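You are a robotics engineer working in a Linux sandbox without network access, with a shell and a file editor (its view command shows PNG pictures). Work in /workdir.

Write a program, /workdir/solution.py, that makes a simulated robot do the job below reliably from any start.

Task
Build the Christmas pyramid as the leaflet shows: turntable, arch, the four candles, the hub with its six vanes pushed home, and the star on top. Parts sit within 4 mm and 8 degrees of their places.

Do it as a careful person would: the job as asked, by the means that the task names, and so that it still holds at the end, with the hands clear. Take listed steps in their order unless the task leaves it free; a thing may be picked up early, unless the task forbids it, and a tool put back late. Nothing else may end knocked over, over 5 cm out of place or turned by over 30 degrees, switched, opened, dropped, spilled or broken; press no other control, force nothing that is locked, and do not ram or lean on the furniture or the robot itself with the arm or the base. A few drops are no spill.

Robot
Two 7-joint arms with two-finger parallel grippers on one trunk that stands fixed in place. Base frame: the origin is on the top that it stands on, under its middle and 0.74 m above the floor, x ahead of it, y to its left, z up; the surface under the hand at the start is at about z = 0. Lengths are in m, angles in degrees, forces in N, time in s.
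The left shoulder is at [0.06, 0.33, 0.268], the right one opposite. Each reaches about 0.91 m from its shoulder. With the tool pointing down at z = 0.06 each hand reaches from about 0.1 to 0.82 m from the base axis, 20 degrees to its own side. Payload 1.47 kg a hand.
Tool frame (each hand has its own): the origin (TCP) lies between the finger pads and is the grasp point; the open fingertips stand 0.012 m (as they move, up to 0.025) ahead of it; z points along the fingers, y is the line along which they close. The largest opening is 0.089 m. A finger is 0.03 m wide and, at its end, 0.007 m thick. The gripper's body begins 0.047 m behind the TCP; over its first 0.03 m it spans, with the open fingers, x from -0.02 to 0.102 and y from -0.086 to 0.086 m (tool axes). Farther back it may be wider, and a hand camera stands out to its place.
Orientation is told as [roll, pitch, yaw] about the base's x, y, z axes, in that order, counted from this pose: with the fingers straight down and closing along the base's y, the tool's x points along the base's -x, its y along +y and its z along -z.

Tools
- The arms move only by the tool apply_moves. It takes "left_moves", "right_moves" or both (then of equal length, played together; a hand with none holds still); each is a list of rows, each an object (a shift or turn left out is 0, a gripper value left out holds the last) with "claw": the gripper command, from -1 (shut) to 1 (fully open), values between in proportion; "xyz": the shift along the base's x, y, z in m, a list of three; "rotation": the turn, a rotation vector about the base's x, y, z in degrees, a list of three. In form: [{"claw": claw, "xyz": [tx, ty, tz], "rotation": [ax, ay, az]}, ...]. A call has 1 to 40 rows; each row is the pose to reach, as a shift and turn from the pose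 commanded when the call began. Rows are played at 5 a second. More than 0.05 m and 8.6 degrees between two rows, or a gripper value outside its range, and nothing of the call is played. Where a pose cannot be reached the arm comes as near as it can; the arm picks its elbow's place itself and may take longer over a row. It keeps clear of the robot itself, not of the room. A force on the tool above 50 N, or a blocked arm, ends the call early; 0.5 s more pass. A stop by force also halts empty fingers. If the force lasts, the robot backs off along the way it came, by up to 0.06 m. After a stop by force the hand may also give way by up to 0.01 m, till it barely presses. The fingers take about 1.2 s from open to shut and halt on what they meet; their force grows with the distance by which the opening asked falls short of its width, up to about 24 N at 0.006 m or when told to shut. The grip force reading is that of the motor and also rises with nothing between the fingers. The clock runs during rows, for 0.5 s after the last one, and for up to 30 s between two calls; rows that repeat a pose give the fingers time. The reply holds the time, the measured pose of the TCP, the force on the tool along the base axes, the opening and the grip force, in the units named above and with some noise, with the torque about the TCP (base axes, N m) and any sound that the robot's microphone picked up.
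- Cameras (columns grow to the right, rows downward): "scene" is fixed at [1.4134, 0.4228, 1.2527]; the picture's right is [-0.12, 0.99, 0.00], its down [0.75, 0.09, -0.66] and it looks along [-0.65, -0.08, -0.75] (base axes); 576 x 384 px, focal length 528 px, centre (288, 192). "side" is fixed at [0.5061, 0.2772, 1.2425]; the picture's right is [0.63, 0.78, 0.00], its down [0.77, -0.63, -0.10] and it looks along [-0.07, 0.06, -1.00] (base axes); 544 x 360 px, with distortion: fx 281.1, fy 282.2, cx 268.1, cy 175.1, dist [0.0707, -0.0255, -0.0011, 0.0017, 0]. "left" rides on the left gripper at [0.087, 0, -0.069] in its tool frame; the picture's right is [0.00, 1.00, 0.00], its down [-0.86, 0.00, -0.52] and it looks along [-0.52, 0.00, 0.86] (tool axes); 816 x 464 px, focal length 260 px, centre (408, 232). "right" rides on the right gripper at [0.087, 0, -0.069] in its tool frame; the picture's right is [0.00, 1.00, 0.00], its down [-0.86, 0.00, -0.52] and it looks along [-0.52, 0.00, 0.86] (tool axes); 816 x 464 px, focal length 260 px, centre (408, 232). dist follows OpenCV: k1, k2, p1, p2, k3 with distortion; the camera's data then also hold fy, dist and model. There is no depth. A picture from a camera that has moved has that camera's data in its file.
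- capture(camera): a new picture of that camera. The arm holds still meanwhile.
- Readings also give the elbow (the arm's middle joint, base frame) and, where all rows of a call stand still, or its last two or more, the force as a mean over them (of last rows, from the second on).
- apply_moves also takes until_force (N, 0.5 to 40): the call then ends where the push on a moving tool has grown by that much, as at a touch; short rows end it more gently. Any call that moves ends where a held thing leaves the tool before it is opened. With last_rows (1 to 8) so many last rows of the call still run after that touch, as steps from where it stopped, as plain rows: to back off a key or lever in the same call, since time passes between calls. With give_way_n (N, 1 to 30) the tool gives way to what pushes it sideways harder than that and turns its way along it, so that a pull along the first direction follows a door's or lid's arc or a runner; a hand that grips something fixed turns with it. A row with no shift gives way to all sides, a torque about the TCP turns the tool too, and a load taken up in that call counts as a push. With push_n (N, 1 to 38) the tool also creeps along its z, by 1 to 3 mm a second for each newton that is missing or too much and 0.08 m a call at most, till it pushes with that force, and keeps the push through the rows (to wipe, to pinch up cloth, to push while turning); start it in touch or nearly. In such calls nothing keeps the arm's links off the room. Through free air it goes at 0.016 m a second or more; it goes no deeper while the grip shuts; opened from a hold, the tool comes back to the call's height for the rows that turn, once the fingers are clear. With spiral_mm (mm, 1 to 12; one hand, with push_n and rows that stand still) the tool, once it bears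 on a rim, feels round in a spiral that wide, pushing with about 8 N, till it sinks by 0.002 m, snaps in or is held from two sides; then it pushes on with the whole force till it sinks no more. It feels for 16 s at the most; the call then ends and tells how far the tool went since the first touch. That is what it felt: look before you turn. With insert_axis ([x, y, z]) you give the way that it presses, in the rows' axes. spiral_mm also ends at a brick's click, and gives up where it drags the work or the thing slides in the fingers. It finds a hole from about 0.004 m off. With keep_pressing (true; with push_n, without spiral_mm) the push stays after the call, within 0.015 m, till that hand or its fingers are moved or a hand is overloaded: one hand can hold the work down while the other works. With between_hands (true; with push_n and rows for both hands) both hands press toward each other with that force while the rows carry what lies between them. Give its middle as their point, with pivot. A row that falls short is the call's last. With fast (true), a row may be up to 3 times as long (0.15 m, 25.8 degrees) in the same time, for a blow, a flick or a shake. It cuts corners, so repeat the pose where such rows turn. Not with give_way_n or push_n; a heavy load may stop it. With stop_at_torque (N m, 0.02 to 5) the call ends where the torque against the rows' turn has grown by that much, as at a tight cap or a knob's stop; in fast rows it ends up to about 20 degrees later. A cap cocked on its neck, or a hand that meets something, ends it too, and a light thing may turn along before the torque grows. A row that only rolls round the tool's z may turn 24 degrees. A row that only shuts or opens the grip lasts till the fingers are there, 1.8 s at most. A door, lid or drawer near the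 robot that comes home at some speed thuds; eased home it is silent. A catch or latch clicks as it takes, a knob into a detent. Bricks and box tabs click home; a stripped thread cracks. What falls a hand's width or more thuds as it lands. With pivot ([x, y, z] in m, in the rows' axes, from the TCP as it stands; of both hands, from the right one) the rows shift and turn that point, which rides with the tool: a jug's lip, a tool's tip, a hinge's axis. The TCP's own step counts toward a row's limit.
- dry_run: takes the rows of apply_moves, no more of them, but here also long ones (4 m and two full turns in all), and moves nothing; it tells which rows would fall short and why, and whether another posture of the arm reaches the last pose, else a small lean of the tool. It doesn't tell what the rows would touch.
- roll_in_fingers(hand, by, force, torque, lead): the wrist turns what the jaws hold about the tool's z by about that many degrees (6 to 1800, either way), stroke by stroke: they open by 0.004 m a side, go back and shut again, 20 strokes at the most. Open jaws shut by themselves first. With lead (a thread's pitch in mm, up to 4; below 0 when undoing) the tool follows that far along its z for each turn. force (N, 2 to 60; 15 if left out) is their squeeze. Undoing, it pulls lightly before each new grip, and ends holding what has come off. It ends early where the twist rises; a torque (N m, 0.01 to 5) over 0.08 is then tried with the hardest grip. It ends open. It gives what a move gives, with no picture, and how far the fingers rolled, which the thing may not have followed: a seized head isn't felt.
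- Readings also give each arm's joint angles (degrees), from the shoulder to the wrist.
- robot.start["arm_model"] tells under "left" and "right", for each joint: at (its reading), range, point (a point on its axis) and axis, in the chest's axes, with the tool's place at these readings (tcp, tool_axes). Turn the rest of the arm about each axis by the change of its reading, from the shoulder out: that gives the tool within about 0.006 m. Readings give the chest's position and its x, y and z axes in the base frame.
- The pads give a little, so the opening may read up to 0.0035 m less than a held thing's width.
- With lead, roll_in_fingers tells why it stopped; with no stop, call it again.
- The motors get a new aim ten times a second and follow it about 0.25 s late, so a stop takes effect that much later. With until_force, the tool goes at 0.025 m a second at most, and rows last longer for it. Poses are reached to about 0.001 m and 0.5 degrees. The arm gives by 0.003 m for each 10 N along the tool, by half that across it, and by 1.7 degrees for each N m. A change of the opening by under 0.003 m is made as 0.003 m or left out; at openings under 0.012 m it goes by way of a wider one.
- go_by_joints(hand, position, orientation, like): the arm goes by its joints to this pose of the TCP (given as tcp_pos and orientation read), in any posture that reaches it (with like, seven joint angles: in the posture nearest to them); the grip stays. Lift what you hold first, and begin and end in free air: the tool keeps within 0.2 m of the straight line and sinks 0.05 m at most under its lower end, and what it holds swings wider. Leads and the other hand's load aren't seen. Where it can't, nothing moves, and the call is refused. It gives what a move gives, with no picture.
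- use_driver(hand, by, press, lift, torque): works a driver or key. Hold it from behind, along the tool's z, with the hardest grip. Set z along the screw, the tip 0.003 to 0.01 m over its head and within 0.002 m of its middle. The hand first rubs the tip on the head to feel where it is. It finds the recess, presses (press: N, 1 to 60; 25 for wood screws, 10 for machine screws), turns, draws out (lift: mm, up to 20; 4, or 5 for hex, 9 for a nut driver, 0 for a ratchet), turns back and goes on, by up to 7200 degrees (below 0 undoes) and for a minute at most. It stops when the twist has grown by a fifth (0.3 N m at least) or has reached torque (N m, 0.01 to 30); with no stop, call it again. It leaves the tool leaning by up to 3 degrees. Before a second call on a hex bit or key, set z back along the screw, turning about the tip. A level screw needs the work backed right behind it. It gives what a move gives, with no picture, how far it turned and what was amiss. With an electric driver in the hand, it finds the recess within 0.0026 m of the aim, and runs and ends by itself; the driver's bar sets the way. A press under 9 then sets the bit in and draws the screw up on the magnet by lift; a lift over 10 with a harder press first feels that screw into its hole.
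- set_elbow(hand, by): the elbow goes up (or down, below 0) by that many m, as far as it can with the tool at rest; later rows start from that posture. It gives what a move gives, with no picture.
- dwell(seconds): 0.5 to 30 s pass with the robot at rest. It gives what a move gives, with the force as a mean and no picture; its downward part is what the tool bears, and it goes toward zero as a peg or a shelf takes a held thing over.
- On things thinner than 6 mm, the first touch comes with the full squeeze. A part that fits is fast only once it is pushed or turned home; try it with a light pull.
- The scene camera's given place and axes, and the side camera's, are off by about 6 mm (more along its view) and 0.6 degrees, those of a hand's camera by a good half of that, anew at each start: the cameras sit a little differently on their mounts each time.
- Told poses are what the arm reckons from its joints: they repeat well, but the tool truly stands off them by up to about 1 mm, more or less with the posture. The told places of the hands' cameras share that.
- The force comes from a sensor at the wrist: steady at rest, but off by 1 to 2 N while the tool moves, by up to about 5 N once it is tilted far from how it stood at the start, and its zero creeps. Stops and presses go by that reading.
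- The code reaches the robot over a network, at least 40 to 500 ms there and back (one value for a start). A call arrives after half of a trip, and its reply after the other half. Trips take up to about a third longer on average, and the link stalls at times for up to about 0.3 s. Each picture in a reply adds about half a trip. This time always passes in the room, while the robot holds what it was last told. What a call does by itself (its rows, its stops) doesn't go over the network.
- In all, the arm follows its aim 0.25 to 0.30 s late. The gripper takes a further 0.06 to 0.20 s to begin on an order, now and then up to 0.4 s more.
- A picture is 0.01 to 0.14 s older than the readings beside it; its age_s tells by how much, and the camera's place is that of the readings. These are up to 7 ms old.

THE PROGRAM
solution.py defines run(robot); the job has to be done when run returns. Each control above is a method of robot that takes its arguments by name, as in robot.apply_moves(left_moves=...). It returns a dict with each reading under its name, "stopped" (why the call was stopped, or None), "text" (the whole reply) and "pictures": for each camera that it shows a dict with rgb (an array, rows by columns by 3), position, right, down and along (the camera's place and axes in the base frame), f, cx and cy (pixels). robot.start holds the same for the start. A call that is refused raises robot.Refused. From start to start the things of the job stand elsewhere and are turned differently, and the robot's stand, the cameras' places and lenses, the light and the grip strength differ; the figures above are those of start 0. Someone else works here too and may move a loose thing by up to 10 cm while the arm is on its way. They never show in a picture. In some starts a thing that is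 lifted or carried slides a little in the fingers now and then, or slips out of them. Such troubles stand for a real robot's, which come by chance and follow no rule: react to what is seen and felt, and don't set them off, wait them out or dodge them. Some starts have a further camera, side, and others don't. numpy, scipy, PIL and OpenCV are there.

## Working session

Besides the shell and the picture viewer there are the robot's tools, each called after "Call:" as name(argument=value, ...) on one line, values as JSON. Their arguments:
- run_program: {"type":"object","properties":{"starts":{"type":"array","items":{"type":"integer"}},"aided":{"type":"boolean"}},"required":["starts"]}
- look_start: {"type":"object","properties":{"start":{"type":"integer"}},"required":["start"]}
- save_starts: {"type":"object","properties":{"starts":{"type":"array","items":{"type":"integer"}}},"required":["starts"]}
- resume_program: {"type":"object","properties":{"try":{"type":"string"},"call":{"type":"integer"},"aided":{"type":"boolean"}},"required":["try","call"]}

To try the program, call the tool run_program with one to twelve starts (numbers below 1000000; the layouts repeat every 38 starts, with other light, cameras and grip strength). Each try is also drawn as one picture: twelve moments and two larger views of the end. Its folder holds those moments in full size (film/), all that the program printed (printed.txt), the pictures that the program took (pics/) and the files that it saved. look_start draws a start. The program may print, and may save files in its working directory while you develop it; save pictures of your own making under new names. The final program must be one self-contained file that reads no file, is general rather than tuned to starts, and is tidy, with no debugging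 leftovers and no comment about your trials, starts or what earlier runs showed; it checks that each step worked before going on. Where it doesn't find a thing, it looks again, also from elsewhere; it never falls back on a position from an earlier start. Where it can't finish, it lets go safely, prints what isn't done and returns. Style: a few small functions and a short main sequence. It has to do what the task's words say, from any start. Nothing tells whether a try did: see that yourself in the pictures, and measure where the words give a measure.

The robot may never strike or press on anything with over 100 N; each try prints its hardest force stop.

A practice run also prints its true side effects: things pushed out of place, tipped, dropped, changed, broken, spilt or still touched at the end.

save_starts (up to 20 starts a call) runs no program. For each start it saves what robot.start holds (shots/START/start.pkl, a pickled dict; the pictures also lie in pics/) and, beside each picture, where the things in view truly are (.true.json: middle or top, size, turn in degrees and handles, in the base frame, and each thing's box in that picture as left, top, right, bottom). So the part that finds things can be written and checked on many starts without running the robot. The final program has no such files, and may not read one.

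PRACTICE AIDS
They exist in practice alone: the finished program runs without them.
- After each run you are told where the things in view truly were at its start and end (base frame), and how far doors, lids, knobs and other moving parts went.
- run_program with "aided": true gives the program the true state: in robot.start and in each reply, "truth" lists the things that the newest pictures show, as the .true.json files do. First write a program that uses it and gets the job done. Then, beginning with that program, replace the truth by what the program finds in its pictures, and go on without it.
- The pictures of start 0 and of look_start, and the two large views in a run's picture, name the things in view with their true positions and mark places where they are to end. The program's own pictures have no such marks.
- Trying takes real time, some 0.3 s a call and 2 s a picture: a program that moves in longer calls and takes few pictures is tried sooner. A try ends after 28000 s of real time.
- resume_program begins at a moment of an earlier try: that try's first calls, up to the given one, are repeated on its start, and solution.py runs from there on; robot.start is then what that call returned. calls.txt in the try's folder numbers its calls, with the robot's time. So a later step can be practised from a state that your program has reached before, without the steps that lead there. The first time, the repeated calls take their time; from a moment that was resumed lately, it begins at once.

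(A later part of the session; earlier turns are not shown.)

```bash
cd /workdir; cat src/4*.py
```

```text
# ---------------------------------------------------------------- arms

OPEN = 89
HOME = np.array([0, -30, 0, 118, 0, 92, 0])

# Balls (link, x, y, z, radius) that cover an arm as it stands straight up from its shoulder.
ARM = np.array([
    (0, 0, 45, 0, 58), (1, 0, -65, 0, 58), (1, 0, -55, 90, 55), (1, 0, 0, 160, 54), (2, 0, 0, 235, 50),
    (2, 52, -5, 293, 54), (3, 52, 70, 293, 50), (3, 15, 75, 340, 48), (3, -22, 75, 385, 50), (3, -25, 5, 395, 48),
    (3, -25, 0, 450, 46), (4, -25, 0, 505, 46), (4, -25, 52, 570, 42), (4, -25, 64, 635, 44), (5, -25, -10, 635, 46),
    (5, -101, 0, 635, 46), (5, -101, 0, 700, 46)])
SHOULDER = 3  # so many of the balls are the shoulder
ELBOW_ROOM = 20  # the robot itself keeps about this much more round an arm's links


class Linkage:
    """The kinematics of one arm, for many postures at a time."""

    def __init__(self, start, name):
        model = start["arm_model"][name]
        chest = pose_of_axes(np.multiply(start["chest position"], 1000), start["chest axes"])
        self.zero, (self.low, self.high) = np.array(model["at"]), np.array(model["range"], float).T
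        self.low[3], self.high[5] = 27, 166  # short of a straight elbow and of a wrist folded right back
        self.points = apply(chest, np.multiply(model["point"], 1000))
        self.axes = unit(np.array(model["axis"]) @ chest[:3, :3].T)
        self.tool = chest @ pose_of_axes(np.multiply(model["tcp"], 1000), model["tool_axes"])
        self.screws = np.zeros((7, 4, 4))
        self.screws[:, :3, :3] = np.cross(np.eye(3), self.axes[:, None])
        self.screws[:, :3, 3] = np.cross(self.points, self.axes)
        self.balls = apply(inv(self.links(np.zeros(7))[0, ARM[:, 0]]), self.points[0] + ARM[:, None, 1:4])

    def links(self, postures):
        """How each posture moves each link."""
        angle = np.radians(np.atleast_2d(postures) - self.zero)[..., None, None]
        T = np.eye(4) + np.sin(angle) * self.screws + (1 - np.cos(angle)) * (self.screws @ self.screws)
        for i in range(1, 7):
            T[:, i] = T[:, i - 1] @ T[:, i]
        return T

    def forward(self, postures):
        return self.links(postures)[:, 6] @ self.tool

    def inverse(self, goal, postures):
        """Postures near the given ones for the tool pose, and which of them reach it."""
        postures, barred = np.array(postures, float, ndmin=2), False
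        for _ in range(30):
            links = self.links(postures)
            tool, joints = links[:, 6] @ self.tool, apply(links, self.points[:, None])[:, :, 0]
            axes = (links[..., :3, :3] @ self.axes[..., None])[..., 0]
            error = np.c_[(goal - tool)[:, :3, 3] / 300, np.radians(turn_of(goal @ inv(tool)))]
            reached = norm(error, axis=1) < 1e-3
            if reached.all():
                break
            J = np.dstack([np.cross(axes, tool[:, None, :3, 3] - joints) / 300, axes]) * np.where(barred, 0.1, 1)
            step = np.degrees(J @ np.linalg.solve(J.mT @ J + 1e-3 * np.eye(6), error[..., None]))[..., 0]
            wanted = postures + step / np.maximum(1, np.abs(step).max(1, keepdims=True) / 30)
            postures = wanted.clip(self.low + 6, self.high - 6)
            barred = (postures != wanted)[..., None]
        return postures, reached

    def seeds(self, goal):
        """Postures from which the inverse finds the different ways to reach the goal."""
        x, y, _ = goal[:3, 3] - self.points[0]
        bearing = np.degrees(np.arctan2(y, x)) * self.axes[0, 2]
        return np.array([(bearing - swing, 0, swing, 100, roll, 80, wrist)
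                         for swing in (-60, 0, 60) for roll in (-80, 0, 80) for wrist in (-120, 0, 120)])

    def strain(self, postures):
        """A cost for twisted postures, a straight arm and joints near their limits."""
        room = np.minimum(postures - self.low, self.high - postures)
        return 0.5 * np.abs(postures[:, 2]) + 0.2 * np.abs(postures[:, 4]) + 3 * np.maximum(25 - room, 0).sum(1)


def tip_ahead(width):
    """How far the fingertips stand ahead of the TCP at this opening."""
    return np.sqrt(55 ** 2 - (width / 2 - 8.9) ** 2) - 30.1


def fingers_shape(width):
    tip = tip_ahead(width)
    pad = mirrored([(15.3, tip - 37), (15.3, tip - 1.4), (13.9, tip)])
    shape = Shape([*(plate(pad, 6.8, (width / 2 + 3.9) * i) for i in SIDES),
                   *(box(18, 5.6, tip - 37, tip - 10, 0, (width / 2 + 10.1) * i) for i in SIDES)])
    shape.sharp[:] = False
    return shape


def gripper_shape(width):
    """The knuckles and the housing, a little oversized."""
    tip = tip_ahead(width)
    knuckles = [[oblong(36, 20, tip - 24, 0, (width / 2 + 10) * i), oblong(36, 50, -60, 0, (width / 4 + 35) * i)]
                for i in SIDES]
    return Shape([*knuckles, [oblong(58, 102, -47), oblong(76, 102, -70), oblong(76, 102, -200)]])


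def gripper_balls(width):
    """Balls (x, y, z, radius) that cover the gripper and its camera."""
    tip, half = tip_ahead(width), width / 2
    side = [*((x, half + 3.5, tip - 5, 5) for x in (-10.5, 0, 10.5)),
            *((x, half + 4.5, tip - z, 7) for x in (-8, 8) for z in (16, 29)), (0, half + 9, tip - 19, 9),
            (0, half + 9, tip - 38, 15), (0, half / 2 + 30, -38, 19), (0, half / 2 + 36, -60, 24),
            (0, 22, -75, 31), (0, 16, -100, 38), (0, 10, -130, 40)]
    middle = [(-38, 0, -100, 22), (-38, 0, -125, 22), (86, 0, -70, 24), (74, 0, -105, 14), (56, 0, -132, 16)]
    return np.array(middle + [(x, y * i, z, r) for x, y, z, r in side for i in SIDES])


def crowding(gaps):
    """A cost for the gaps between a posture's balls and their surroundings."""
    return (np.maximum(25 - gaps, 0) ** 2 / 50 + 100 * np.maximum(3 - gaps, 0)).sum(-1)


class Hand:
    """One arm with its gripper and camera."""

    def __init__(self, cell, name, parking):
        self.cell, self.name, self.linkage = cell, name, Linkage(cell.robot.start, name)
        self.parked = np.r_[parking, HOME[1:]]
        self.mount, self.opening = CAMERA, OPEN
        self.held = self.origin = self.anchored = None
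        self.tool = Frame()
        self.grip, self.fingers, self.housing = (Frame(parent=self.tool) for _ in range(3))
        self.read(cell.robot.start)

    def read(self, reply):
        reading = lambda key: np.array(reply[f"{self.name}_{key}"])
        orientation = Rotation.from_euler("xyz", reading("orientation"), degrees=True).as_rotvec(degrees=True)
        self.tool.local = pose(reading("tcp_pos") * 1000, orientation) @ DOWN
        self.posture, self.width = reading("joint angles"), np.clip(reading("width") * 1000, 0, OPEN)
        self.load = -reading("force")[2]
        self.fingers.shape, self.housing.shape = fingers_shape(self.width - 2), gripper_shape(self.width)
        return reply

    @property
    def other(self):
        return next(hand for hand in self.cell.hands if hand is not self)

    @property
    def waiting(self):
        """The posture in which this arm waits while the other one works."""
        return self.posture if self.anchored else self.parked

    def look(self):
        picture = self.cell.robot.capture(camera=self.name)["pictures"][self.name]
        view = View(picture, self.mount, [self.fingers, self.housing, self.other.fingers, self.other.housing])
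        self.tool.local = view.tool
        return view

    def calibrate(self, views):
        """Finds how the camera sits on its mount from the open fingers, which stay dark in all its views."""
        view = View({**views[0].picture, "rgb": np.max([view.picture["rgb"] for view in views], 0)}, CAMERA)
        fingers = [Frame(view.tool, shape=fingers_shape(self.width))]
        scan([view], fingers, [], view.camera, (12, 12, 24, 0, 0, 0), 1.2)
        fit([view], fingers, [], {view.camera: (5, 5, 5, 0.15, 0.15, 0.15)}, (2, 1.5, 1.5))
        self.mount = inv(view.tool) @ view.camera.pose
        for view in views:
            view.mount, view.camera.local = self.mount, view.tool @ self.mount

    def balls(self, postures, width=None):
        """Centres and radii of balls that cover the arm, the gripper and what it holds."""
        links = self.linkage.links(postures)
        carried = gripper_balls(self.width if width is None else width)
        if self.held and width is None:
            points = apply(inv(self.tool.pose) @ self.held.pose, self.held.shape.points)
            points = points[one_per_cell(points, 12)]
            carried = np.vstack([carried, np.c_[points, np.full(len(points), 4)]])
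        arm = apply(links[:, ARM[:, 0]], self.linkage.balls)[:, :, 0]
        return np.hstack([arm, apply(links[:, 6] @ self.linkage.tool, carried[:, :3])]), np.r_[ARM[:, 4], carried[:, 3]]

    def gaps(self, postures, width=None, beside=None):
        """The distance from each ball of each posture to the nearest thing, the room or the other arm."""
        centres, radii = self.balls(postures, width)
        others, other_radii = self.other.balls(self.other.posture if beside is None else beside)
        wider = lambda radii: radii + ELBOW_ROOM * (np.arange(len(radii)) < len(ARM))
        points = centres[:, SHOULDER:].reshape(-1, 3)
        to_arm = np.min([(cdist(points, each) - wider(other_radii)).min(1) for each in others], 0)
        return np.minimum(self.cell.distance(points, self.tool).reshape(len(centres), -1) - radii[SHOULDER:],
                          to_arm.reshape(len(centres), -1) - wider(radii)[SHOULDER:])

    def plan(self, poses, margin=0, **options):
        """The cost and the posture in which to begin a straight run through the poses."""
        postures, reached = self.linkage.inverse(poses[0], [self.posture, *self.linkage.seeds(poses[0])])
        if not reached.any():
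            return np.inf, None
        first = postures = postures[reached]
        cost = 0.1 * np.abs(first - self.posture).max(1) + 60 * (poses[0][2, 0] < -0.5)
        for goal in poses:
            postures, reached = self.linkage.inverse(goal, postures)
            gaps = self.gaps(postures, **options)
            cost += np.where(reached & (gaps.min(1) > margin), crowding(gaps) + self.linkage.strain(postures), np.inf) / len(poses)
        return cost.min(), first[cost.argmin()]

    def leg_cost(self, start, end):
        """A cost for the straight way in joint space; it is barred if it comes too near anything."""
        postures = np.linspace(start, end, 3 + int(np.abs(end - start).max() / 3))
        gaps, tool = self.gaps(postures), self.linkage.forward(postures)[:, :3, 3]
        centres, radii = self.balls(postures)
        heights = (centres[..., 2] - radii)[:, SHOULDER:] - self.cell.unknown_height
        sag = min(tool[0, 2], tool[-1, 2]) - tool[:, 2].min()
        swing = norm(tool - np.linspace(tool[0], tool[-1], len(tool)), axis=1).max()
        barred = (gaps < np.minimum(gaps[0], gaps[-1]).clip(None, 4) - 2).any() or sag > 40 or swing > 170
        return np.inf if barred else 3 * crowding(np.minimum(gaps, heights) - 5).sum()

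    def route(self, goal, refused):
        """Postures that lead from the present one to the goal, over the top of the things."""
        stops = [self.posture, goal]
        for posture in stops[:2]:
            tool = self.linkage.forward(posture)[0]
            for raised in (shift(z=70) @ tool, shift(z=150) @ tool, shift(z=260) @ tool, tool @ shift(z=-70)):
                stops += [p for p, reached in zip(*self.linkage.inverse(raised, posture)) if reached]
        for share in (0, 0.5, 1):
            between = (1 - share) * self.posture + share * goal
            folded = np.r_[between[0] + between[2], HOME[1:6], between[6]]
            stops += [folded, (between + folded) / 2]
        detours = np.tile(stops, (3, 1)) + np.random.default_rng(0).normal(0, 20, (3 * len(stops), 7))
        detours = detours.clip(self.linkage.low + 10, self.linkage.high - 10)
        detours = detours[self.gaps(detours).min(1) > 25]
        stops, tolls = [*stops, *detours], [40] * len(stops) + [150] * len(detours)
        cost, checked = cdist(stops, stops, "chebyshev") + tolls, set()
        while True:
            total, previous = dijkstra(cost, indices=0, return_predecessors=True)
            if np.isinf(total[1]):
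                raise NoWay(f"the {self.name} arm finds no way")
            path = [1]
            while path[0] != 0:
                path.insert(0, previous[path[0]])
            legs = set(zip(path, path[1:])) - checked
            if not legs:
                return [stops[i] for i in path[1:]]
            for i, j in legs:
                barred = any(np.abs(np.r_[stops[i], stops[j]] - leg).max() < 8 for leg in refused)
                cost[i, j] += np.inf if barred else self.leg_cost(stops[i], stops[j])
            checked |= legs

    def travel(self, goal):
        """Goes by the joints to the posture, keeping clear of everything."""
        refused = []
        while len(refused) < 5:
            try:
                for posture in self.route(goal, refused):
                    tool = self.linkage.forward(posture)[0]
                    orientation = Rotation.from_matrix((tool @ DOWN)[:3, :3]).as_euler("xyz", degrees=True)
                    if self.command("go_by_joints", hand=self.name, position=list(tool[:3, 3] / 1000),
                                    orientation=list(orientation), like=list(posture)):
                        raise NoWay(f"the {self.name} arm was stopped on its way")
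                return
            except self.cell.robot.Refused:
                refused.append(np.r_[self.posture, posture])
        raise NoWay(f"the {self.name} arm finds no way")

    def go(self, *poses, **options):
        """Travels to the first pose, in a posture that suits the others too."""
        cost, posture = self.plan(poses, **options)
        if np.isinf(cost):
            raise NoWay(f"the {self.name} hand can't get there")
        self.travel(posture)

    def park(self):
        """Folds the arm away over its own side of the table, unless it steadies the work."""
        if not self.anchored and np.abs(self.posture - self.parked)[:6].max() > 8:
            self.travel(np.r_[self.parked[:6], np.clip(self.posture[6], -120, 120)])

    def command(self, tool, **arguments):
        reply = getattr(self.cell.robot, tool)(**arguments)
        for hand in self.cell.hands:
            hand.read(reply)
        for hand in self.cell.hands:
            if hand.held and (hand.width < 1 or f"({hand.name} hand): the held thing left" in str(reply["stopped"])):
                part, hand.held, hand.anchored = hand.held, None, None
                raise Missing(part, "slipped out of the fingers")
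        return reply["stopped"]

    def move(self, goal, step=5, force=5):
        """Brings the held part, or else the tool, straight to the goal, by so many mm a row.

        Tells if it was stopped by meeting that force. Turns too small for the arm to follow are left out.
        """
        now = (self.held or self.tool).pose
        way, turning, pivot = (goal - now)[:3, 3], turn_of(goal @ inv(now)), (now - self.tool.pose)[:3, 3]
        turning *= norm(turning) > 0.8
        count = int(min(38, max(norm(way) / step, norm(turning) / 6))) + 1
        rows = [{"xyz": list(way * i / count / 1000), "rotation": list(turning * i / count)}
                for i in [*range(1, count + 1), count]]
        return self.command("apply_moves", **{f"{self.name}_moves": rows}, pivot=list(pivot / 1000), until_force=force)

    def jaws(self, width):
        if abs(width - self.width) > 1:
            self.command("apply_moves", **{f"{self.name}_moves": [{"claw": 2 * width / OPEN - 1}]})
```

```bash
cd /workdir; cat src/5*.py
```

```text
# ---------------------------------------------------------------- knowing where the things are

SURVEY = {"left": [(450, 400, -10), (480, 340, -100), (330, 250, -170), (470, 330, -260)],
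          "right": [(400, 40, 100), (300, -80, 140), (320, -30, -160)]}
TALLEST, NOWHERE = 270, -9999
SEEN = 0.3

# How far a fit may shift and turn a thing on the table, in its seat or in the fingers, and a camera.
FLAT, SLIDE = (3, 3, 0.1, 0.01, 0.01, 3), (2, 2, 0.7, 0.2, 0.2, 2)
PLAY, SLIP = (0.4, 0.4, 0.4, 1.5, 1.5, 2), (1, 0.15, 0.7, 0.5, 2, 0.8)
OWN_CAMERA, OTHER_CAMERA = (0.1, 0.1, 0.1, 0.05, 0.05, 0.05), (2, 2, 2, 0.3, 0.3, 0.3)


def settle(frame, candidates, score):
    """Gives the frame the best of the candidate poses; the score may also refine them."""
    scored = []
    for frame.local in candidates:
        scored.append((score(), len(scored), frame.local))
    frame.local = max(scored)[2]
    return max(scored)[0]


def flattened(spot):
    """Sets a spot flat on the table."""
    spot.local = shift(*spot.local[:2, 3]) @ turn(z=yaw_of(spot.local))
    return spot


def is_lost(thing):
    return thing.pose[2, 3] < NOWHERE / 2


def sits_home(part):
    return norm(part.local[:3, 3]) < 2.5 and tilt_of(part.local) < 6


class Cell:
    """The robot and the things around it. A thing's parent is its spot on the table, a socket or a grip."""

    def __init__(self, robot):
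        loose = {shape: Frame(parent=Frame(shift(z=NOWHERE)), shape=shape) for shape in LOOKS}
        self.homes, self.seats = (
            {shape: [Frame(place, loose[holder]) for place in places] for shape, (holder, places) in sockets.items()}
            for sockets in (HOMES, SEATS))
        housed = [Frame(parent=home, shape=shape) for shape, homes in self.homes.items() for home in homes]
        self.things, self.base = [Frame(shape=TRUNK), *loose.values(), *housed], loose[BASE]
        self.robot, self.attempts = robot, Counter()
        self.hands = self.left, self.right = Hand(self, "left", -35), Hand(self, "right", -10)

    def riders(self, frame):
        return [thing for thing in self.things if thing.rides_on(frame)]

    def carrier(self, part):
        return next((hand for hand in self.hands if hand.held is part), None)

    def open_to(self, part, sockets):
        """The socket that the part is halfway into, or else the empty ones."""
        return [s for s in sockets if part.rides_on(s)] or [s for s in sockets if not self.riders(s)]

    def to_do(self, shape):
        return [part for part in self.things if part.shape is shape and part.parent not in self.seats[shape]]

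    @property
    def loose(self):
        """The things that stand on the table by themselves."""
        return [thing for thing in self.things[1:] if len(thing.chain) == 2]

    @property
    def unknown_height(self):
        """While a thing is lost, it may stand anywhere up to this height."""
        return TALLEST * any(map(is_lost, self.things))

    def lose(self, thing):
        """Takes the thing out of the scene till it is found again, and notes only where to look first."""
        thing.parent, thing.local = Frame(shift(*thing.pose[:2, 3], NOWHERE)), np.eye(4)

    def distance(self, points, carrier=None):
        """Each point's distance from the table, the walls and all things but those that the carrier has."""
        gaps = np.minimum(points[:, 2], (points @ WALLS[:, :3].T + WALLS[:, 3]).min(1))
        for thing in self.things:
            if not thing.rides_on(carrier):
                local = apply(inv(thing.pose), points)
                near = norm(local - thing.shape.centre, axis=1) < thing.shape.radius + 90
                gaps[near] = np.minimum(gaps[near], thing.shape.distance(local[near]))
        return gaps

    def survey(self):
        """Looks over the table from above, calibrates the cameras and finds the things."""
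        views = []
        for hand in self.hands:
            own = [hand.look(), *self.views_from((hand, *place) for place in SURVEY[hand.name])]
            hand.calibrate(own)
            views += own
        self.table = table_outline(views)
        for thing in self.loose:
            self.search(thing, views, upright=True)

    def views_from(self, places):
        """Views from those of the places that can be reached high above all things."""
        for hand, x, y, yaw in places:
            with contextlib.suppress(NoWay):
                hand.other.park()
                hand.go(shift(x, y, TALLEST + 50) @ turn(z=yaw) @ DOWN, width=OPEN)
                hand.jaws(OPEN)
                yield hand.look()

    def views_around(self, thing):
        """Views of the thing's last known place from all sides, and then of the whole table."""
        site = thing.pose[:2, 3]
        hands = sorted((hand for hand in self.hands if not hand.held), key=lambda h: norm(h.linkage.points[0, :2] - site))
        near = [(hand, *(site - 60 * turn(z=yaw)[:2, 0]), yaw) for hand in hands for yaw in (0, 90, 180, 270)]
        far = [(hand, x, y, yaw + flip) for flip in (0, 180) for hand in hands for x, y, yaw in SURVEY[hand.name]]
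        return self.views_from(near + far)

    def standing(self, thing, views, scene):
        """Puts the thing, with all that it carries, where it may stand on the table."""
        group, shape, spot = self.riders(thing), thing.shape, Frame()
        step, period = np.clip(shape.radius / 30, 2, 6), LOOKS[shape][0]
        match = lambda: scan(views, group, self.things, spot, (2 * step, 2 * step, 0, 0, 0, period / 24), 0.75 * step)
        for thing.local in [shift(z=height) for height in ((0, 12) if shape in KINDS else (0,))]:
            thing.parent = spot = Frame()
            if places := guesses(views, scene, self.table, shape, thing.local):
                settle(spot, places, match)
                scan(views, group, self.things, spot, (shape.radius / 2, 0, 0, 0, 0, 0))
                fit(views, group, self.things, {spot: FLAT})
                turned = [spot.local @ turn(z=yaw) for yaw in range(0, 360, period)]
                settle(spot, turned, lambda: support(views, group, self.things))
                yield

    def lying(self, part, views, scene):
        """Puts the part in each place where it may have fallen: in a socket, or lying anywhere."""
        group, kind = self.riders(part), KINDS[part.shape]
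        spins = [shift(z=kind.depth / 2) @ turn(z=spin) for spin in range(0, 360, kind.seat_turn)]
        spans = 0, 0, kind.depth / 2, 0, 0, kind.seat_turn % 180 / 2
        for part.parent in self.open_to(part, self.homes.get(part.shape, []) + self.seats[part.shape]):
            settle(part, spins, lambda: scan(views, group, self.things, part, spans))
            scan(views, group, self.things, part, (0, 0, kind.depth, 6, 4, 0), 2)
            fit(views, group, self.things, {part: PLAY})
            if not sits_home(part):
                part.attach(Frame(parent=part.parent))
            yield
        for guess in fallen_guesses(views, scene, self.table, part.shape):
            part.parent = spot = Frame(shift(*apply(guess, [part.shape.centre])[0, :2]))
            part.local = inv(spot.pose) @ guess
            flat = any(np.allclose(guess[2, :3], rest[2, :3]) for rest in FALLS[part.shape].rests)
            scan(views, group, self.things, spot, (3, 3, 0, 0, 0, 5))
            scan(views, group, self.things, part, (0, 0, 0, 0, 0, 60 * (part.shape is TURNTABLE)))
            fit(views, group, self.things, {spot: FLAT if flat else (3, 3, 3, 4, 4, 4)})
            part.attach(Frame(shift(*spot.local[:2, 3])))
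            yield

    def align(self, views):
        """Makes the views agree with one another on the things that are known."""
        known = [thing for thing in self.loose if not is_lost(thing)]
        for view in views:
            view.camera.local = view.tool @ view.mount
        freedom = {**{view.camera: OTHER_CAMERA for view in views}, **{flattened(thing.parent): FLAT for thing in known}}
        fit(views, [rider for thing in known for rider in self.riders(thing)], self.things, freedom)

    def find(self, thing, views, upright):
        """Places a lost thing where the views show it best. Tells if they do."""
        self.align(views)
        scene, found = [other for other in self.things if not is_lost(other)], [(0, 0, thing.parent, thing.local)]
        placings = self.standing(thing, views, scene) if thing.shape in LOOKS else ()
        needed = SEEN
        if thing.shape in FALLS and not upright:
            views, needed = [unexplained(view, scene) for view in views], SEEN + 0.6 / len(views)
            placings = itertools.chain(placings, self.lying(thing, views, scene))
        for _ in placings:
            scores = evidence(views, self.riders(thing), self.things)
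            print('      maybe', apply(thing.pose, [thing.shape.centre])[0], round(tilt_of(thing.pose)), len(scores), round(scores.mean(), 2)) if not upright and scores.mean() > .15 else 0  # DEV
            found.append((scores.sum() - needed * max(len(scores), 40), len(found), thing.parent, thing.local))
        merit, _, thing.parent, thing.local = max(found)
        print('find', NAMES[thing.shape], thing.pose[:3, 3], round(yaw_of(thing.pose), 1), round(merit), len(views))  # DEV
        if not upright: report(self, views, [thing])  # DEV
        return merit > 0

    def search(self, thing, views=(), upright=False):
        """Finds a lost thing in the views, or in more of them from elsewhere. Returns the views."""
        views, more = list(views), self.views_around(thing)
        while not (views and self.find(thing, views, upright)):
            if not (fresh := list(itertools.islice(more, 4))):
                raise Hopeless(f"the {NAMES[thing.shape]} is not to be seen")
            views += fresh
        return views

    def watch(self, hand, goal):
        """Brings the other hand's camera to the side of the held part, clear of its way to the goal."""
        foot, other = hand.held.pose[:3, 3], hand.other
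        beside = [hand.posture, hand.linkage.inverse(goal, hand.posture)[0][0]]
        options = []
        for heading, dip in itertools.product(yaw_of(hand.tool.pose @ turn(z=90)) + np.arange(0, 360, 30), (20, 40)):
            tool = looking(foot, 290, heading, dip)
            eye = (tool @ CAMERA)[:3, 3]
            hidden = any(thing.hides(eye, foot[None]) for thing in self.things if thing is not hand.held)
            cost, posture = other.plan([tool], beside=beside)
            askew = abs(unit(foot - eye) @ np.cross(hand.tool.pose[:3, 1], UP))
            options.append((cost + 150 * hidden + 150 * askew + dip, len(options), posture))
        for cost, _, posture in sorted(options)[:3]:
            print('   watch', round(min(cost, 9999)), _)  # DEV
            with contextlib.suppress(NoWay):
                return np.isinf(cost) or other.travel(posture)

    def track(self, views, things, freedom, searches):
        """Fits the things to the views; each of the searches, {frame: spans}, is kept if it fits better."""
        fit(views, things, self.things, freedom)
        for frame, spans in searches.items():
            moved = [thing for thing in things if thing.rides_on(frame)]
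            before, kept = evidence(views, moved, self.things).sum(), [each.local for each in freedom]
            scan(views, moved, self.things, frame, spans)
            fit(views, things, self.things, freedom)
            if evidence(views, moved, self.things).sum() < 1.08 * before + 4:
                for each, local in zip(freedom, kept):
                    each.local = local

    def check(self, hands, thing, also=(), freedom=(), searches=()):
        """Looks at a thing and at what it stands on, and corrects their poses. Returns the views."""
        views = [hand.look() for hand in hands]
        *carried, root = thing.stack
        spot, on_table = root.parent, root in self.loose
        if on_table:
            flattened(spot)
        freedom = {spot: SLIDE if on_table else OTHER_CAMERA[:3] + PLAY[3:], **dict.fromkeys(carried, PLAY),
                   **dict(zip((view.camera for view in views), (OWN_CAMERA, OTHER_CAMERA))), **dict(freedom)}
        things = list(dict.fromkeys([*thing.stack, *self.riders(thing), *also]))
        self.track(views, things, freedom, {spot: (6, 6, 0, 0, 0, 4), **dict(searches)})
        report(self, views, [*thing.stack, *also])  # DEV
        for each in (root, thing):
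            if support(views, [each], self.things) < 0.7 * SEEN:
                raise Missing(each)
        return views

    def glance(self, views, things):
        """Notices if one of the things, though in plain view, is not there."""
        for thing in things:
            if len(evidence(views, [thing], self.things)) > 80:
                kept = thing.local
                scan(views, [thing], self.things, thing, (4, 4, 0, 0, 0, 0))
                shown, thing.local = support(views, [thing], self.things), kept
                print('      glance', NAMES[thing.shape], round(shown, 2)) if shown < .4 else 0  # DEV
                if shown < SEEN / 2:
                    raise Missing(thing)
```

```bash
cd /workdir; cat src/6*.py
```

```text
# ---------------------------------------------------------------- handling the parts

PITCHES = range(0, 121, 10)
NUDGES = [(0, 0), (0, 0), (0.9, 0), (-0.9, 0), (0, 0.9), (0, -0.9), (1.8, 0), (-1.8, 0), (0, 1.8), (0, -1.8)]

# pad: where the fingers hold, in the tool's frame; tool: the tool in the part's frame;
# shallow: from 0, with the middle of the pads, to 1, with their very tips.
Grasp = namedtuple("Grasp", "grip pad tool shallow")


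def grasp_of(grip, yaw, pitch=0, shallow=0, corner=0):
    pad = shift(12 * shallow * corner, 0, 10 + shallow * (tip_ahead(grip.width) - 11.2))
    return Grasp(grip, pad, shift(*grip.at) @ turn(z=yaw) @ turn(y=pitch) @ DOWN @ inv(pad), shallow)


def free_grasps(cell, part, grip, pitch):
    """From each side, the deepest grasp that keeps the gripper clear of what lies round the part."""
    balls = gripper_balls(grip.opening)
    for yaw, leaning in itertools.product(grip.yaws, {pitch, -pitch}):
        for shallow, corner in [(0, 0), *itertools.product((0.4, 0.7, 0.85, 1), (0, -1, 1))]:
            grasp = grasp_of(grip, yaw, leaning, shallow, corner)
            if (cell.distance(apply(level(part.pose) @ grasp.tool, balls[:, :3]), part) > balls[:, 3] + 0.5).all():
                yield grasp
                break


def facing(frame):
    """The bearing of the frame's z axis."""
    return np.degrees(np.arctan2(frame.pose[1, 2], frame.pose[0, 2]))


def raised(place, height):
    """The pose of a part at that place once it is drawn so far out of its socket, or off the table."""
    return level(place.pose) @ shift(z=height) if place.holder else shift(z=height) @ level(place.pose)


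def pick_run(part, grasp):
    return [raised(part, height) @ grasp.tool for height in (60, 30, 3 * grasp.shallow)]


def place_run(place, shape, tool):
    return raised(place, KINDS[shape].depth + 25) @ tool, place.pose @ tool, place.pose @ tool @ shift(z=-45)


def seatings(seats, shape):
    return [Frame(turn(z=spin), seat) for seat in seats for spin in range(0, 360, KINDS[shape].seat_turn)]


def choose(cell, part, places, hands):
    """The hand and the grasp that serve best to take the part and to bring it to one of the places, if any do."""
    options, known = [(np.inf, 0, None, None, None)], {}

    def cost(hand, grip, run, margin=0):
        key = hand, grip, (np.round(run[1], 2) + 0).tobytes()
        if key not in known:
            known[key] = hand.plan(run, margin, width=grip.opening, beside=hand.other.waiting)[0]
        return known[key]

    grips = KINDS[part.shape].grips
    for awkward, spare, pitch in sorted((p + 45 * i, i, p) for i in range(len(grips)) for p in PITCHES):
        for hand, grasp in itertools.product(hands, free_grasps(cell, part, grips[spare], pitch)):
            attempt = part, hand, grasp.tool.tobytes()
            total = awkward + 150 * grasp.shallow + 8 * abs(grasp.pad[0, 3]) + 30 * cell.attempts[attempt] ** 2
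            if (total := total + cost(hand, grasp.grip, pick_run(part, grasp))) < min(options)[0]:
                total += min(cost(hand, grasp.grip, place_run(place, part.shape, grasp.tool), 4) for place in places)
                options.append((total, len(options), attempt, hand, grasp))
        if min(options)[0] < 150:
            break
    _, _, attempt, hand, grasp = min(options)
    print('choose', NAMES[part.shape].replace(' ', ''), hand.name, round(min(options)[0]), 'pitch', round(tilt_of(grasp.tool @ DOWN)), 'grip', grips.index(grasp.grip), 'pad', grasp.pad[[0, 2], 3], len(known)) if hand else print('nothing suits')  # DEV
    cell.attempts[attempt] += 1
    return hand, grasp


def take(hand, part, grasp):
    """Shuts the fingers on the part, which from then on rides with the tool."""
    hand.jaws(0)
    if abs(hand.width - grasp.grip.width) > 2.5 + 2 * grasp.shallow:
        hand.jaws(grasp.grip.opening)
        hand.move(shift(z=40) @ hand.tool.pose)
        raise Missing(part, "did not come between the fingers")
    hand.held, hand.opening = part, grasp.grip.opening
    hand.origin, hand.grip.local = Frame(part.local, part.parent), grasp.pad
    part.attach(hand.grip)


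def let_go(hand, onto, retreat=45):
    part, hand.held, hand.anchored = hand.held, None, None
    part.attach(onto)
    hand.jaws(hand.opening)
    hand.move(hand.tool.pose @ shift(z=-retreat))


def pick(cell, hand, part, grasp):
    """Approaches the part by sight, grips it and lifts it."""
    holder, tool = part.holder, lambda height: raised(part, height) @ grasp.tool
    play, lean = ({part: (0.1, 0.1, 0.1, 2, 1, 0)}, {part: (0, 0, 0, 6, 4, 0)}) if holder else ({}, {})
    hand.other.park()
    hand.jaws(grasp.grip.opening)
    hand.go(*pick_run(part, grasp))
    cell.glance(cell.check([hand], part, freedom=play, searches=lean), cell.loose)
    hand.move(tool(25))
    cell.check([hand], part, freedom=play, searches=lean)
    hand.move(tool(-3 * grasp.shallow), step=2.5 - 1.5 * grasp.shallow, force=5 - 2 * grasp.shallow)
    if norm((tool(0) - hand.tool.pose)[:3, 3]) > 3 + 2 * grasp.shallow:
        hand.move(tool(40))
        raise Trouble(f"the hand did not get to the {NAMES[part.shape]}")
    unloaded = hand.load
    take(hand, part, grasp)
    askew = part.local @ grasp.tool @ grasp.pad
    part.local = pose(askew[:3, 3] * (1, 0, 1), turn_of(askew) * (0, 1, 0)) @ inv(grasp.tool @ grasp.pad)
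    if hand.move(raised(hand.origin, KINDS[part.shape].depth + 25), force=10) or holder and hand.load > unloaded + 1:
        raise Trouble(f"the {NAMES[part.shape]} sticks where it is")


def carry(hand, places):
    """Brings the held part to above the handiest of the places, and returns that."""
    run = lambda place: place_run(place, hand.held.shape, inv(hand.held.pose) @ hand.tool.pose)
    hand.other.park()
    best = min(places, key=lambda place: hand.plan(run(place), width=hand.opening)[0])
    hand.go(*run(best), width=hand.opening)
    return best


def insert(cell, hand, seat):
    """Lines the held part up with its seat by sight and feels it in."""
    part, kind = hand.held, KINDS[hand.held.shape]
    offset = lambda: (inv(seat.pose) @ part.pose)[:3, 3]
    hover = kind.depth + 5
    for nudge in NUDGES:
        for _ in range(3):
            cell.check([hand, hand.other], seat.holder, [part], {hand.grip: SLIP}, {hand.grip: (8, 0, 18, 0, 12, 0)})
            off = norm(offset() - (0, 0, hover))
            print('   off', offset(), turn_of(inv(seat.pose) @ part.pose), 'slip', hand.grip.local[:3, 3], turn_of(hand.grip.local))  # DEV
            hand.move(seat.pose @ shift(*nudge, hover))
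            if off < 3:
                break
        for force in (kind.push, 1.7 * kind.push):
            hand.move(seat.pose @ shift(*nudge, -force / 2), step=1, force=force)
            print('   height', offset())  # DEV
            if not 2.2 < offset()[2] < kind.depth - 0.5:
                break
        hover = min(offset()[2], kind.depth) + 5
        if offset()[2] < 4 or hand.move(seat.pose @ shift(*nudge, hover), step=3):
            return
    raise Trouble(f"the {NAMES[part.shape]} does not go in")


def release(cell, hand, seat):
    """Lets go of the part, backs away and looks whether it sits in its seat."""
    part = hand.held
    let_go(hand, seat)
    part.local = np.eye(4)
    cell.check([hand, hand.other], part, freedom={part: (0.4, 0.4, 3, 1.5, 1.5, 2)}, searches={part: (0, 0, 20, 0, 0, 0)})
    print('   seated', part.local[:3, 3], turn_of(part.local))  # DEV
    if not sits_home(part):
        raise Missing(part)


def set_down(hand, places):
    """Lowers the held part at one of the places till it meets something, and lets go."""
    place = carry(hand, places)
    hand.move(raised(place, -12), step=1.5, force=4)
    let_go(hand, place.parent)


def put_back(hand):
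    if hand.anchored:
        let_go(hand, hand.origin.parent)
    else:
        set_down(hand, [hand.origin])


def clearings(cell, part):
    """Places in the open for the part as it lies, where the left hand can lean over it from its top."""
    lying = turn(z=-facing(part)) @ pose(turn=turn_of(part.pose)) @ shift(*-part.shape.centre)
    lying[2, 3] += 8 - apply(lying, part.shape.points)[:, 2].min()
    room, options = part.shape.radius + 25, []
    for x, y in itertools.product(*(np.arange(c.min(), c.max(), 40) for c in cell.table.T)):
        around = np.vstack([ring(r, 10, x, y) for r in (room / 2, room)])
        if inset(cell.table, (x, y)) > room and cell.distance(around, part).min() > 9:
            for spot in (shift(x, y) @ turn(z=heading) for heading in range(0, 360, 45)):
                cost, _ = cell.left.plan([spot @ shift(z=30) @ turn(y=35) @ DOWN], width=OPEN, beside=cell.right.waiting)
                options.append((cost, len(options), Frame(lying, Frame(spot))))
    return [place for _, _, place in sorted(options)[:10]]


def lay_out(cell, part):
    """Moves a part that can't be brought to its seat from where it is."""
    places = clearings(cell, part)
    free_hub(cell)
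    hand, grasp = choose(cell, part, places, cell.hands) if places else (None, None)
    if not hand:
        raise Trouble(f"no grasp suits the {NAMES[part.shape]}")
    pick(cell, hand, part, grasp)
    set_down(hand, places)
    raise Missing(part, "had to be laid in the open")


def install(cell, part, seats, hands):
    """Brings the part into one of the seats."""
    print('=====', NAMES[part.shape])  # DEV
    cell.attempts[part] += 1
    places = seatings(cell.open_to(part, seats), part.shape)
    if not (hand := cell.carrier(part)):
        hand, grasp = choose(cell, part, places, hands)
        pick(cell, hand, part, grasp) if hand else lay_out(cell, part)
    place = carry(hand, places)
    seat = place.parent
    seat.local = seat.local @ place.local
    if not hand.other.anchored:
        cell.watch(hand, seat.pose @ inv(part.pose) @ hand.tool.pose)
    insert(cell, hand, seat)
    release(cell, hand, seat)


# ---------------------------------------------------------------- the vanes

# How far the hand on the hub is turned from the slot, to leave room for a vane that is gripped so.
Stance = namedtuple("Stance", "aside grip pitches")
FOR_RACKED, FOR_FALLEN = Stance(150, KINDS[VANE].grips[0], (0, 20, -20)), Stance(210, KINDS[VANE].grips[1], (65, -65))
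HUB_GRASP = grasp_of(KINDS[HUB].grips[0], 0)


def hub_hold(hub, yaw):
    """The tool pose that holds the hub by its top edge."""
    return shift(*hub.pose[:3, 3]) @ turn(z=yaw) @ shift(z=43) @ DOWN


def choose_bearing(cell, slot, stance):
    """The side from which the left hand gets at the slot best while the right one holds the hub."""
    hub, (aside, grip, pitches) = slot.holder, stance
    kept, costs = hub.local, {}
    for bearing in range(-15, 91, 5):
        hub.local = hub.local @ turn(z=bearing - facing(slot))
        holds = [hub_hold(hub, bearing + aside - stroke) for stroke in (0, 30, 60)]
        holding, posture = cell.right.plan(holds, width=HUB_GRASP.grip.opening, beside=cell.left.parked)
        costs[bearing] = holding + min(
            cell.left.plan(place_run(slot, VANE, grasp_of(grip, yaw, pitch).tool), width=grip.opening, beside=posture)[0]
            + 4 * abs(pitch) for yaw in grip.yaws for pitch in pitches)
    hub.local = kept
    print({b: round(min(c, 9999)) for b, c in costs.items() if b % 15 == 0})  # DEV
    return min(costs, key=costs.get)


def turn_hub(cell, slot, bearing, stance):
    """The right hand takes a new hold of the hub and turns it by up to one slot toward the bearing."""
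    hand, hub = cell.right, slot.holder
    lead = 60 * max(0, (lag(slot, bearing) - 10) // 60)
    hold = lambda: hub_hold(hub, facing(slot) + lead + stance.aside)
    if hand.anchored:
        let_go(hand, hand.origin.parent, retreat=22)
        hand.move(shift(z=22) @ hold())
    else:
        hand.jaws(HUB_GRASP.grip.opening)
        hand.go(shift(z=30) @ hold(), hold(), hub_hold(hub, bearing + stance.aside))
    cell.check([hand], hub, freedom={hub: (2, 2, 1, 1.5, 1.5, 3)}, searches={hub: (4, 4, 0, 0, 0, 30)})
    hand.move(shift(z=12) @ hold())
    hand.move(hold(), step=1.5, force=4)
    take(hand, hub, HUB_GRASP)
    hand.anchored = stance
    hand.move(level(hub.pose) @ turn(z=bearing - facing(slot) - lead))


def lag(slot, bearing):
    """How far the hub has yet to turn for the slot to face the bearing."""
    return (bearing + 10 - facing(slot)) % 360 - 10


def offer_slot(cell, slots, stance):
    """The right hand turns one of the slots to the left hand, and keeps hold of the hub."""
    cell.left.park()
    if cell.right.anchored is stance:
        bearing = yaw_of(cell.right.tool.pose @ DOWN) - stance.aside
    else:
        free_hub(cell)
        bearing = choose_bearing(cell, slots[0], stance)
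    slot = min(slots, key=lambda slot: lag(slot, bearing))
    for _ in SLOTS:
        turn_hub(cell, slot, bearing, stance)
        if lag(slot, bearing) < 10:
            return slot
    raise Trouble("the hub does not turn")


def free_hub(cell):
    if cell.right.anchored:
        put_back(cell.right)


def fit_vane(cell, vane):
    """The left hand pushes the vane into the hub while the right one holds that."""
    fallen = vane in cell.loose or cell.left.held is vane and cell.left.opening == FOR_FALLEN.grip.opening
    slot = offer_slot(cell, cell.open_to(vane, cell.seats[VANE]), FOR_FALLEN if fallen else FOR_RACKED)
    install(cell, vane, [slot], [cell.left])


# ---------------------------------------------------------------- the job

MISHAPS = 16  # so many are made good before the robot gives up


def build(cell):
    """Takes those steps of the leaflet that are still to be taken, and looks the pyramid over."""
    for shape, seats in cell.seats.items():
        while parts := cell.to_do(shape):
            part = min(parts, key=lambda part: (not cell.carrier(part), cell.attempts[part] // 2))
            if shape is VANE:
                fit_vane(cell, part)
            else:
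                install(cell, part, seats, cell.hands)
        free_hub(cell)
    cell.glance(list(itertools.islice(cell.views_around(cell.base), 3)), cell.riders(cell.base))


def recover(cell):
    """Finds what has been lost. If nothing has, what a hand could not get on with is put back."""
    lost = any(map(is_lost, cell.things))
    for hand in cell.hands:
        if hand.anchored or hand.held and not lost:
            put_back(hand)
    for thing in filter(is_lost, cell.things):
        cell.glance(cell.search(thing), cell.loose)


def persevere(cell):
    for _ in range(MISHAPS):
        try:
            recover(cell)
            return build(cell)
        except Trouble as trouble:
            print(f"Trying again, as {trouble}.")
            if isinstance(trouble, Missing):
                cell.lose(trouble.thing)
    raise Hopeless("too many things went wrong")


def give_up(cell, reason):
    """Sets down what the hands hold, where it came from or else right below, and tells what is left."""
    for hand in cell.hands:
        with contextlib.suppress(Trouble):
            if hand.held:
                put_back(hand)
        with contextlib.suppress(Trouble):
            if hand.held:
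                hand.move(shift(z=-hand.tool.pose[2, 3]) @ hand.held.pose, step=8, force=3)
                let_go(hand, Frame())
    left = ", ".join(NAMES[part.shape] for shape in SEATS for part in cell.to_do(shape))
    print(f"Not done, as {reason}. Not in place: {left or 'nothing that was seen'}.")


def run(robot):
    cell = Cell(robot)
    try:
        cell.survey()
        persevere(cell)
        print("The pyramid is built.")
    except (Hopeless, robot.Refused) as reason:
        give_up(cell, reason)
    for hand in cell.hands:
        with contextlib.suppress(Trouble):
            hand.park()
```

```bash
cd /workdir; cat dev/tail.py; cat dev/mk.sh; cat dev/st.sh; cat dev/sum.sh; cat dev/ed.py; cat tmp/d5.py; cat tmp/r1.py; ls runs | tail -30
```

```text
# ======== development tail: records every call; can replay the first calls of an earlier try
import re, pickle, time, sys, contextlib, traceback, os
class Recorder:
    def __init__(s, robot, replay=None, upto=0):
        s.robot, s.Refused, s.log, s.t0 = robot, getattr(robot, 'Refused', Exception), [], time.time()
        s.file = open('calls.pkl', 'wb') if robot is not None else None
        s.old = []
        if replay:
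            with open(replay, 'rb') as f:
                try:
                    while True: s.old.append(pickle.load(f))
                except EOFError: pass
        s.start = s.old.pop(0) if replay else robot.start
        s.upto, s.n, s.truth = upto, 0, s.start.get('truth', [])
        s.save(s.start)
    def save(s, x):
        if s.file: pickle.dump(x, s.file); s.file.flush()
    def __getattr__(s, name):
        def call(**kw):
            t = time.time()
            if s.n < s.upto:
                was, okw, rep = s.old.pop(0)
                if was != name: raise SystemExit(f'replay differs at {s.n}: {was} / {name}')
            elif s.robot is None: raise SystemExit('end of replay')
            else:
                try: rep = getattr(s.robot, name)(**kw)
                except s.Refused as e: rep = str(e)
            s.save((name, kw, rep))
            if isinstance(rep, str):
                print('   REFUSED', name, rep); raise s.Refused(rep)
            s.n += 1; s.truth = rep.get('truth', s.truth)
            h = kw.get('hand') or kw.get('camera') or ('left' if 'left_moves' in kw else 'right')
            head = f'   [{s.n} {time.time() - s.t0:.0f}s/{time.time() - t:.1f}] {name[:7]} {h}'
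            if name == 'capture': print(head)
            else:
                extra = [l for l in rep['text'].split('\n') if not l.startswith(('left_', 'right_', 'time_s', 'chest', 'left joints', 'right joints'))]
                print(head, f"t={rep['time_s']}", (np.array(rep[h + '_tcp_pos']) * 1000).round(1), rep[h + '_orientation'], 'F', rep[h + '_force'], 'w', round(rep[h + '_width'] * 1000, 1),
                      np.round(rep[h + '_joint angles']).astype(int) if name[0] == 'g' else '', re.sub('(hardest press|force stops|stops so far)[^|]*', '', ' | '.join(extra))[:160])
            return rep
        return call
def report(cell, views, things):
    out = []
    for t in things:
        near = [np.array(x['centre']) * 1000 for x in cell.robot.truth if x['name'].endswith(NAMES[t.shape])]
        c = apply(t.pose, [t.shape.centre])[0]
        e = min((c - n for n in near), key=norm).round(1) if near else ''
        out.append(f"{NAMES[t.shape]} {support(views, [t], cell.things):.2f} {t.pose[:3, 3].round(1)} y{yaw_of(t.pose):.1f} t{tilt_of(t.pose):.1f} e{e}")
    print('   see', ' | '.join(out))
    if os.environ.get('DRAW', '1') == '1':
        ims = []
        for v in views:
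            im = cv2.resize(np.asarray(v.picture['rgb']), None, fx=2, fy=2, interpolation=cv2.INTER_CUBIC)
            for _, t, p, n in outlines([v], things, cell.things):
                for q in (v.project(apply(t.pose, p)) + .5) * 2 - .5:
                    cv2.circle(im, (int(q[0] * 16), int(q[1] * 16)), 8, (0, 255, 255), -1, cv2.LINE_AA, 4)
            ims.append(im)
        cv2.imwrite(f'fit_{cell.robot.n:03d}.jpg', np.vstack(ims)[..., ::-1], [cv2.IMWRITE_JPEG_QUALITY, 85])
DROP = {}
ONLY = ()
plain_carry, dropped = carry, []
def carry(hand, places):
    cell = hand.cell; part = hand.held; name = NAMES[part.shape]
    if sum(p.shape is part.shape for p in dropped) < DROP.get(name, 0) and part not in dropped:
        dropped.append(part)
        rng = np.random.default_rng(int(abs(cell.robot.start['pictures']['left']['rgb'].sum())) + len(dropped))
        def travel(goal):
            del hand.travel
            stops = [hand.posture, *hand.route(goal, [])]
            ends = np.cumsum([np.abs(b - a).max() for a, b in zip(stops, stops[1:])]); at = rng.uniform(.05, .5) * ends[-1]
            i = np.searchsorted(ends, at); share = (ends[i] - at) / np.abs(stops[i + 1] - stops[i]).max()
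            for p in [*stops[1:i + 1], share * stops[i] + (1 - share) * stops[i + 1]]: hand.travel(p)
            print('DROP', name, part.pose[:3, 3])
            for claw in (2 * (hand.width + 14) / OPEN - 1, -1): cell.robot.apply_moves(**{hand.name + '_moves': [{'claw': claw}]})
            hand.travel(goal)
        hand.travel = travel
    return plain_carry(hand, places)
if DROP: MISHAPS = 30
if ONLY:
    def build(cell):
        for shape, seats in cell.seats.items():
            if NAMES[shape] in ONLY:
                while parts := [p for p in cell.to_do(shape) if cell.attempts[p] < 5]:
                    part = min(parts, key=lambda part: (not cell.carrier(part), cell.attempts[part] // 2))
                    fit_vane(cell, part) if shape is VANE else install(cell, part, seats, cell.hands)
                free_hub(cell)
np.set_printoptions(precision=2, suppress=True, linewidth=200)
REPLAY = (None, 0)
plain_run = run
def run(robot):
    with open('log.txt', 'w', buffering=1) as f, contextlib.redirect_stdout(f):
        try: plain_run(Recorder(robot, *REPLAY))
        except Exception: traceback.print_exc(file=f)
#!/bin/bash
# [DROP=dict] [ONLY=tuple] mk.sh [run calls]: development build, optionally fast-forwarding through the first calls of a recorded try
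cd /workdir
cat src/[1-6]*.py dev/tail.py > solution.py
cat src/[1-6]*.py > tmp/lib.py
if [ -n "$1" ]; then sed -i "s#^REPLAY = .*#REPLAY = ('/workdir/runs/$1/calls.pkl', $2)#" solution.py; fi
if [ -n "$DROP" ]; then sed -i "s#^DROP = .*#DROP = $DROP#" solution.py; fi
if [ -n "$ONLY" ]; then sed -i "s#^ONLY = .*#ONLY = $ONLY#" solution.py; fi
python -m py_compile solution.py
#!/bin/bash
# st.sh run: the story of a try without the routine lines
grep -vE "^   \[|^   see|^      maybe|^   watch|^   off|^\{" /workdir/runs/$1/log.txt | tail -n +9 | cut -c1-${2:-130} | uniq | awk '{ if (!($0 in seen) || $0 ~ /^(=====|DROP)/ && prev !~ /^Trying again, as no grasp/) print; seen[$0]=1; prev=$0 }'
#!/bin/bash
# sum.sh NNN: short account of each try of that run
cd /workdir
for d in runs/$1_*; do
OMP_NUM_THREADS=1 python dev/ev.py $(basename $d) | cut -c1-150 | grep -v "${2:-XXX}" | head -12
grep -E "^(=====|Trying|Not done|The pyr|DROP|   height|   REF|[A-Za-z<>_.]*(Error|Trouble))" $d/log.txt | sed -E 's/^   height \[ *[^ ]+ +[^ ]+ +([^ ]+) *\]/\1/; s/^===== (..).*/|\1/; s/^   REFUSED.*/REF/; s/^Trying again, as the /!/; s/ is not where it was/ gone/; s/([0-9])\.([0-9])[0-9]/\1.\2/g' | tr '\n' ' ' | cut -c1-1100; echo
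grep 'leant' $d/log.txt | cut -c1-200 | head -3
done
def sub(f,a,b):
    f='/workdir/src/'+{1:'1_geometry',2:'2_things',3:'3_sight',4:'4_motion',5:'5_cell',6:'6_job'}[f]+'.py'
    s=open(f).read(); assert s.count(a)==1,(f,a,s.count(a)); open(f,'w').write(s.replace(a,b))
import sys; sys.path.insert(0,'/workdir/dev'); sys.path.insert(0,'/workdir/tmp')
from rec import *; from lib import *
np.set_printoptions(precision=0, suppress=True, linewidth=200)
start,calls=load('030_start238')
class R: pass
R.start=start; cell=Cell(R); h=cell.left; q=None
def wall(q):
    c,r=h.balls(q); d=(c[0]@WALLS[:,:3].T+WALLS[:,3]).min(1)-r; i=d.argmin(); return f'wall {d[i]:.0f} ball {i} {c[0,i]}'
for n,kw,rep in calls[19:52]:
    if n=='go_by_joints' and kw['hand']=='left':
        print('REF ' if isinstance(rep,str) else 'ok  ',np.array(kw['like']),np.array(kw['position'])*1000,wall(np.array(kw['like'])),'' if isinstance(rep,str) else (np.array(rep['left_joint angles']),np.array(rep['left_elbow'])*1000,wall(np.array(rep['left_joint angles']))))
        if not isinstance(rep,str) and rep['stopped']: print(rep['text'])
import sys,glob,os; sys.path.insert(0,'/workdir/dev'); from off import *
np.set_printoptions(precision=0)
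for d in sorted(glob.glob('runs/'+sys.argv[1]+'*')):
    run=os.path.basename(d); start,calls=load(run); state=start; n=0; seen=set()
    for name,kw,rep in calls:
        if isinstance(rep,str):
            h=kw['hand']; o='left' if h=='right' else 'right'; key=tuple(np.round(kw['like']))
            if key not in seen: print(run[4:],n,h,np.array(kw['position'])*1000,np.array(kw['orientation']),'q',np.array(kw['like']),'from',np.array(state[h+'_joint angles']),'w',round(state[h+'_width']*1000),rep[:60])
            seen.add(key)
        else:
            n+=1
            if 'left_width' in rep: state=rep
024_start205
024_start211
024_start212
024_start214
024_start218
025_start0
026_start219
026_start220
026_start222
026_start223
026_start224
026_start225
026_start226
026_start227
026_start228
026_start229
026_start230
026_start231
027_start24
027_start69
028_start232
028_start24
028_start69
029_start233
029_start234
029_start235
030_start236
030_start237
030_start238
030_start239
```

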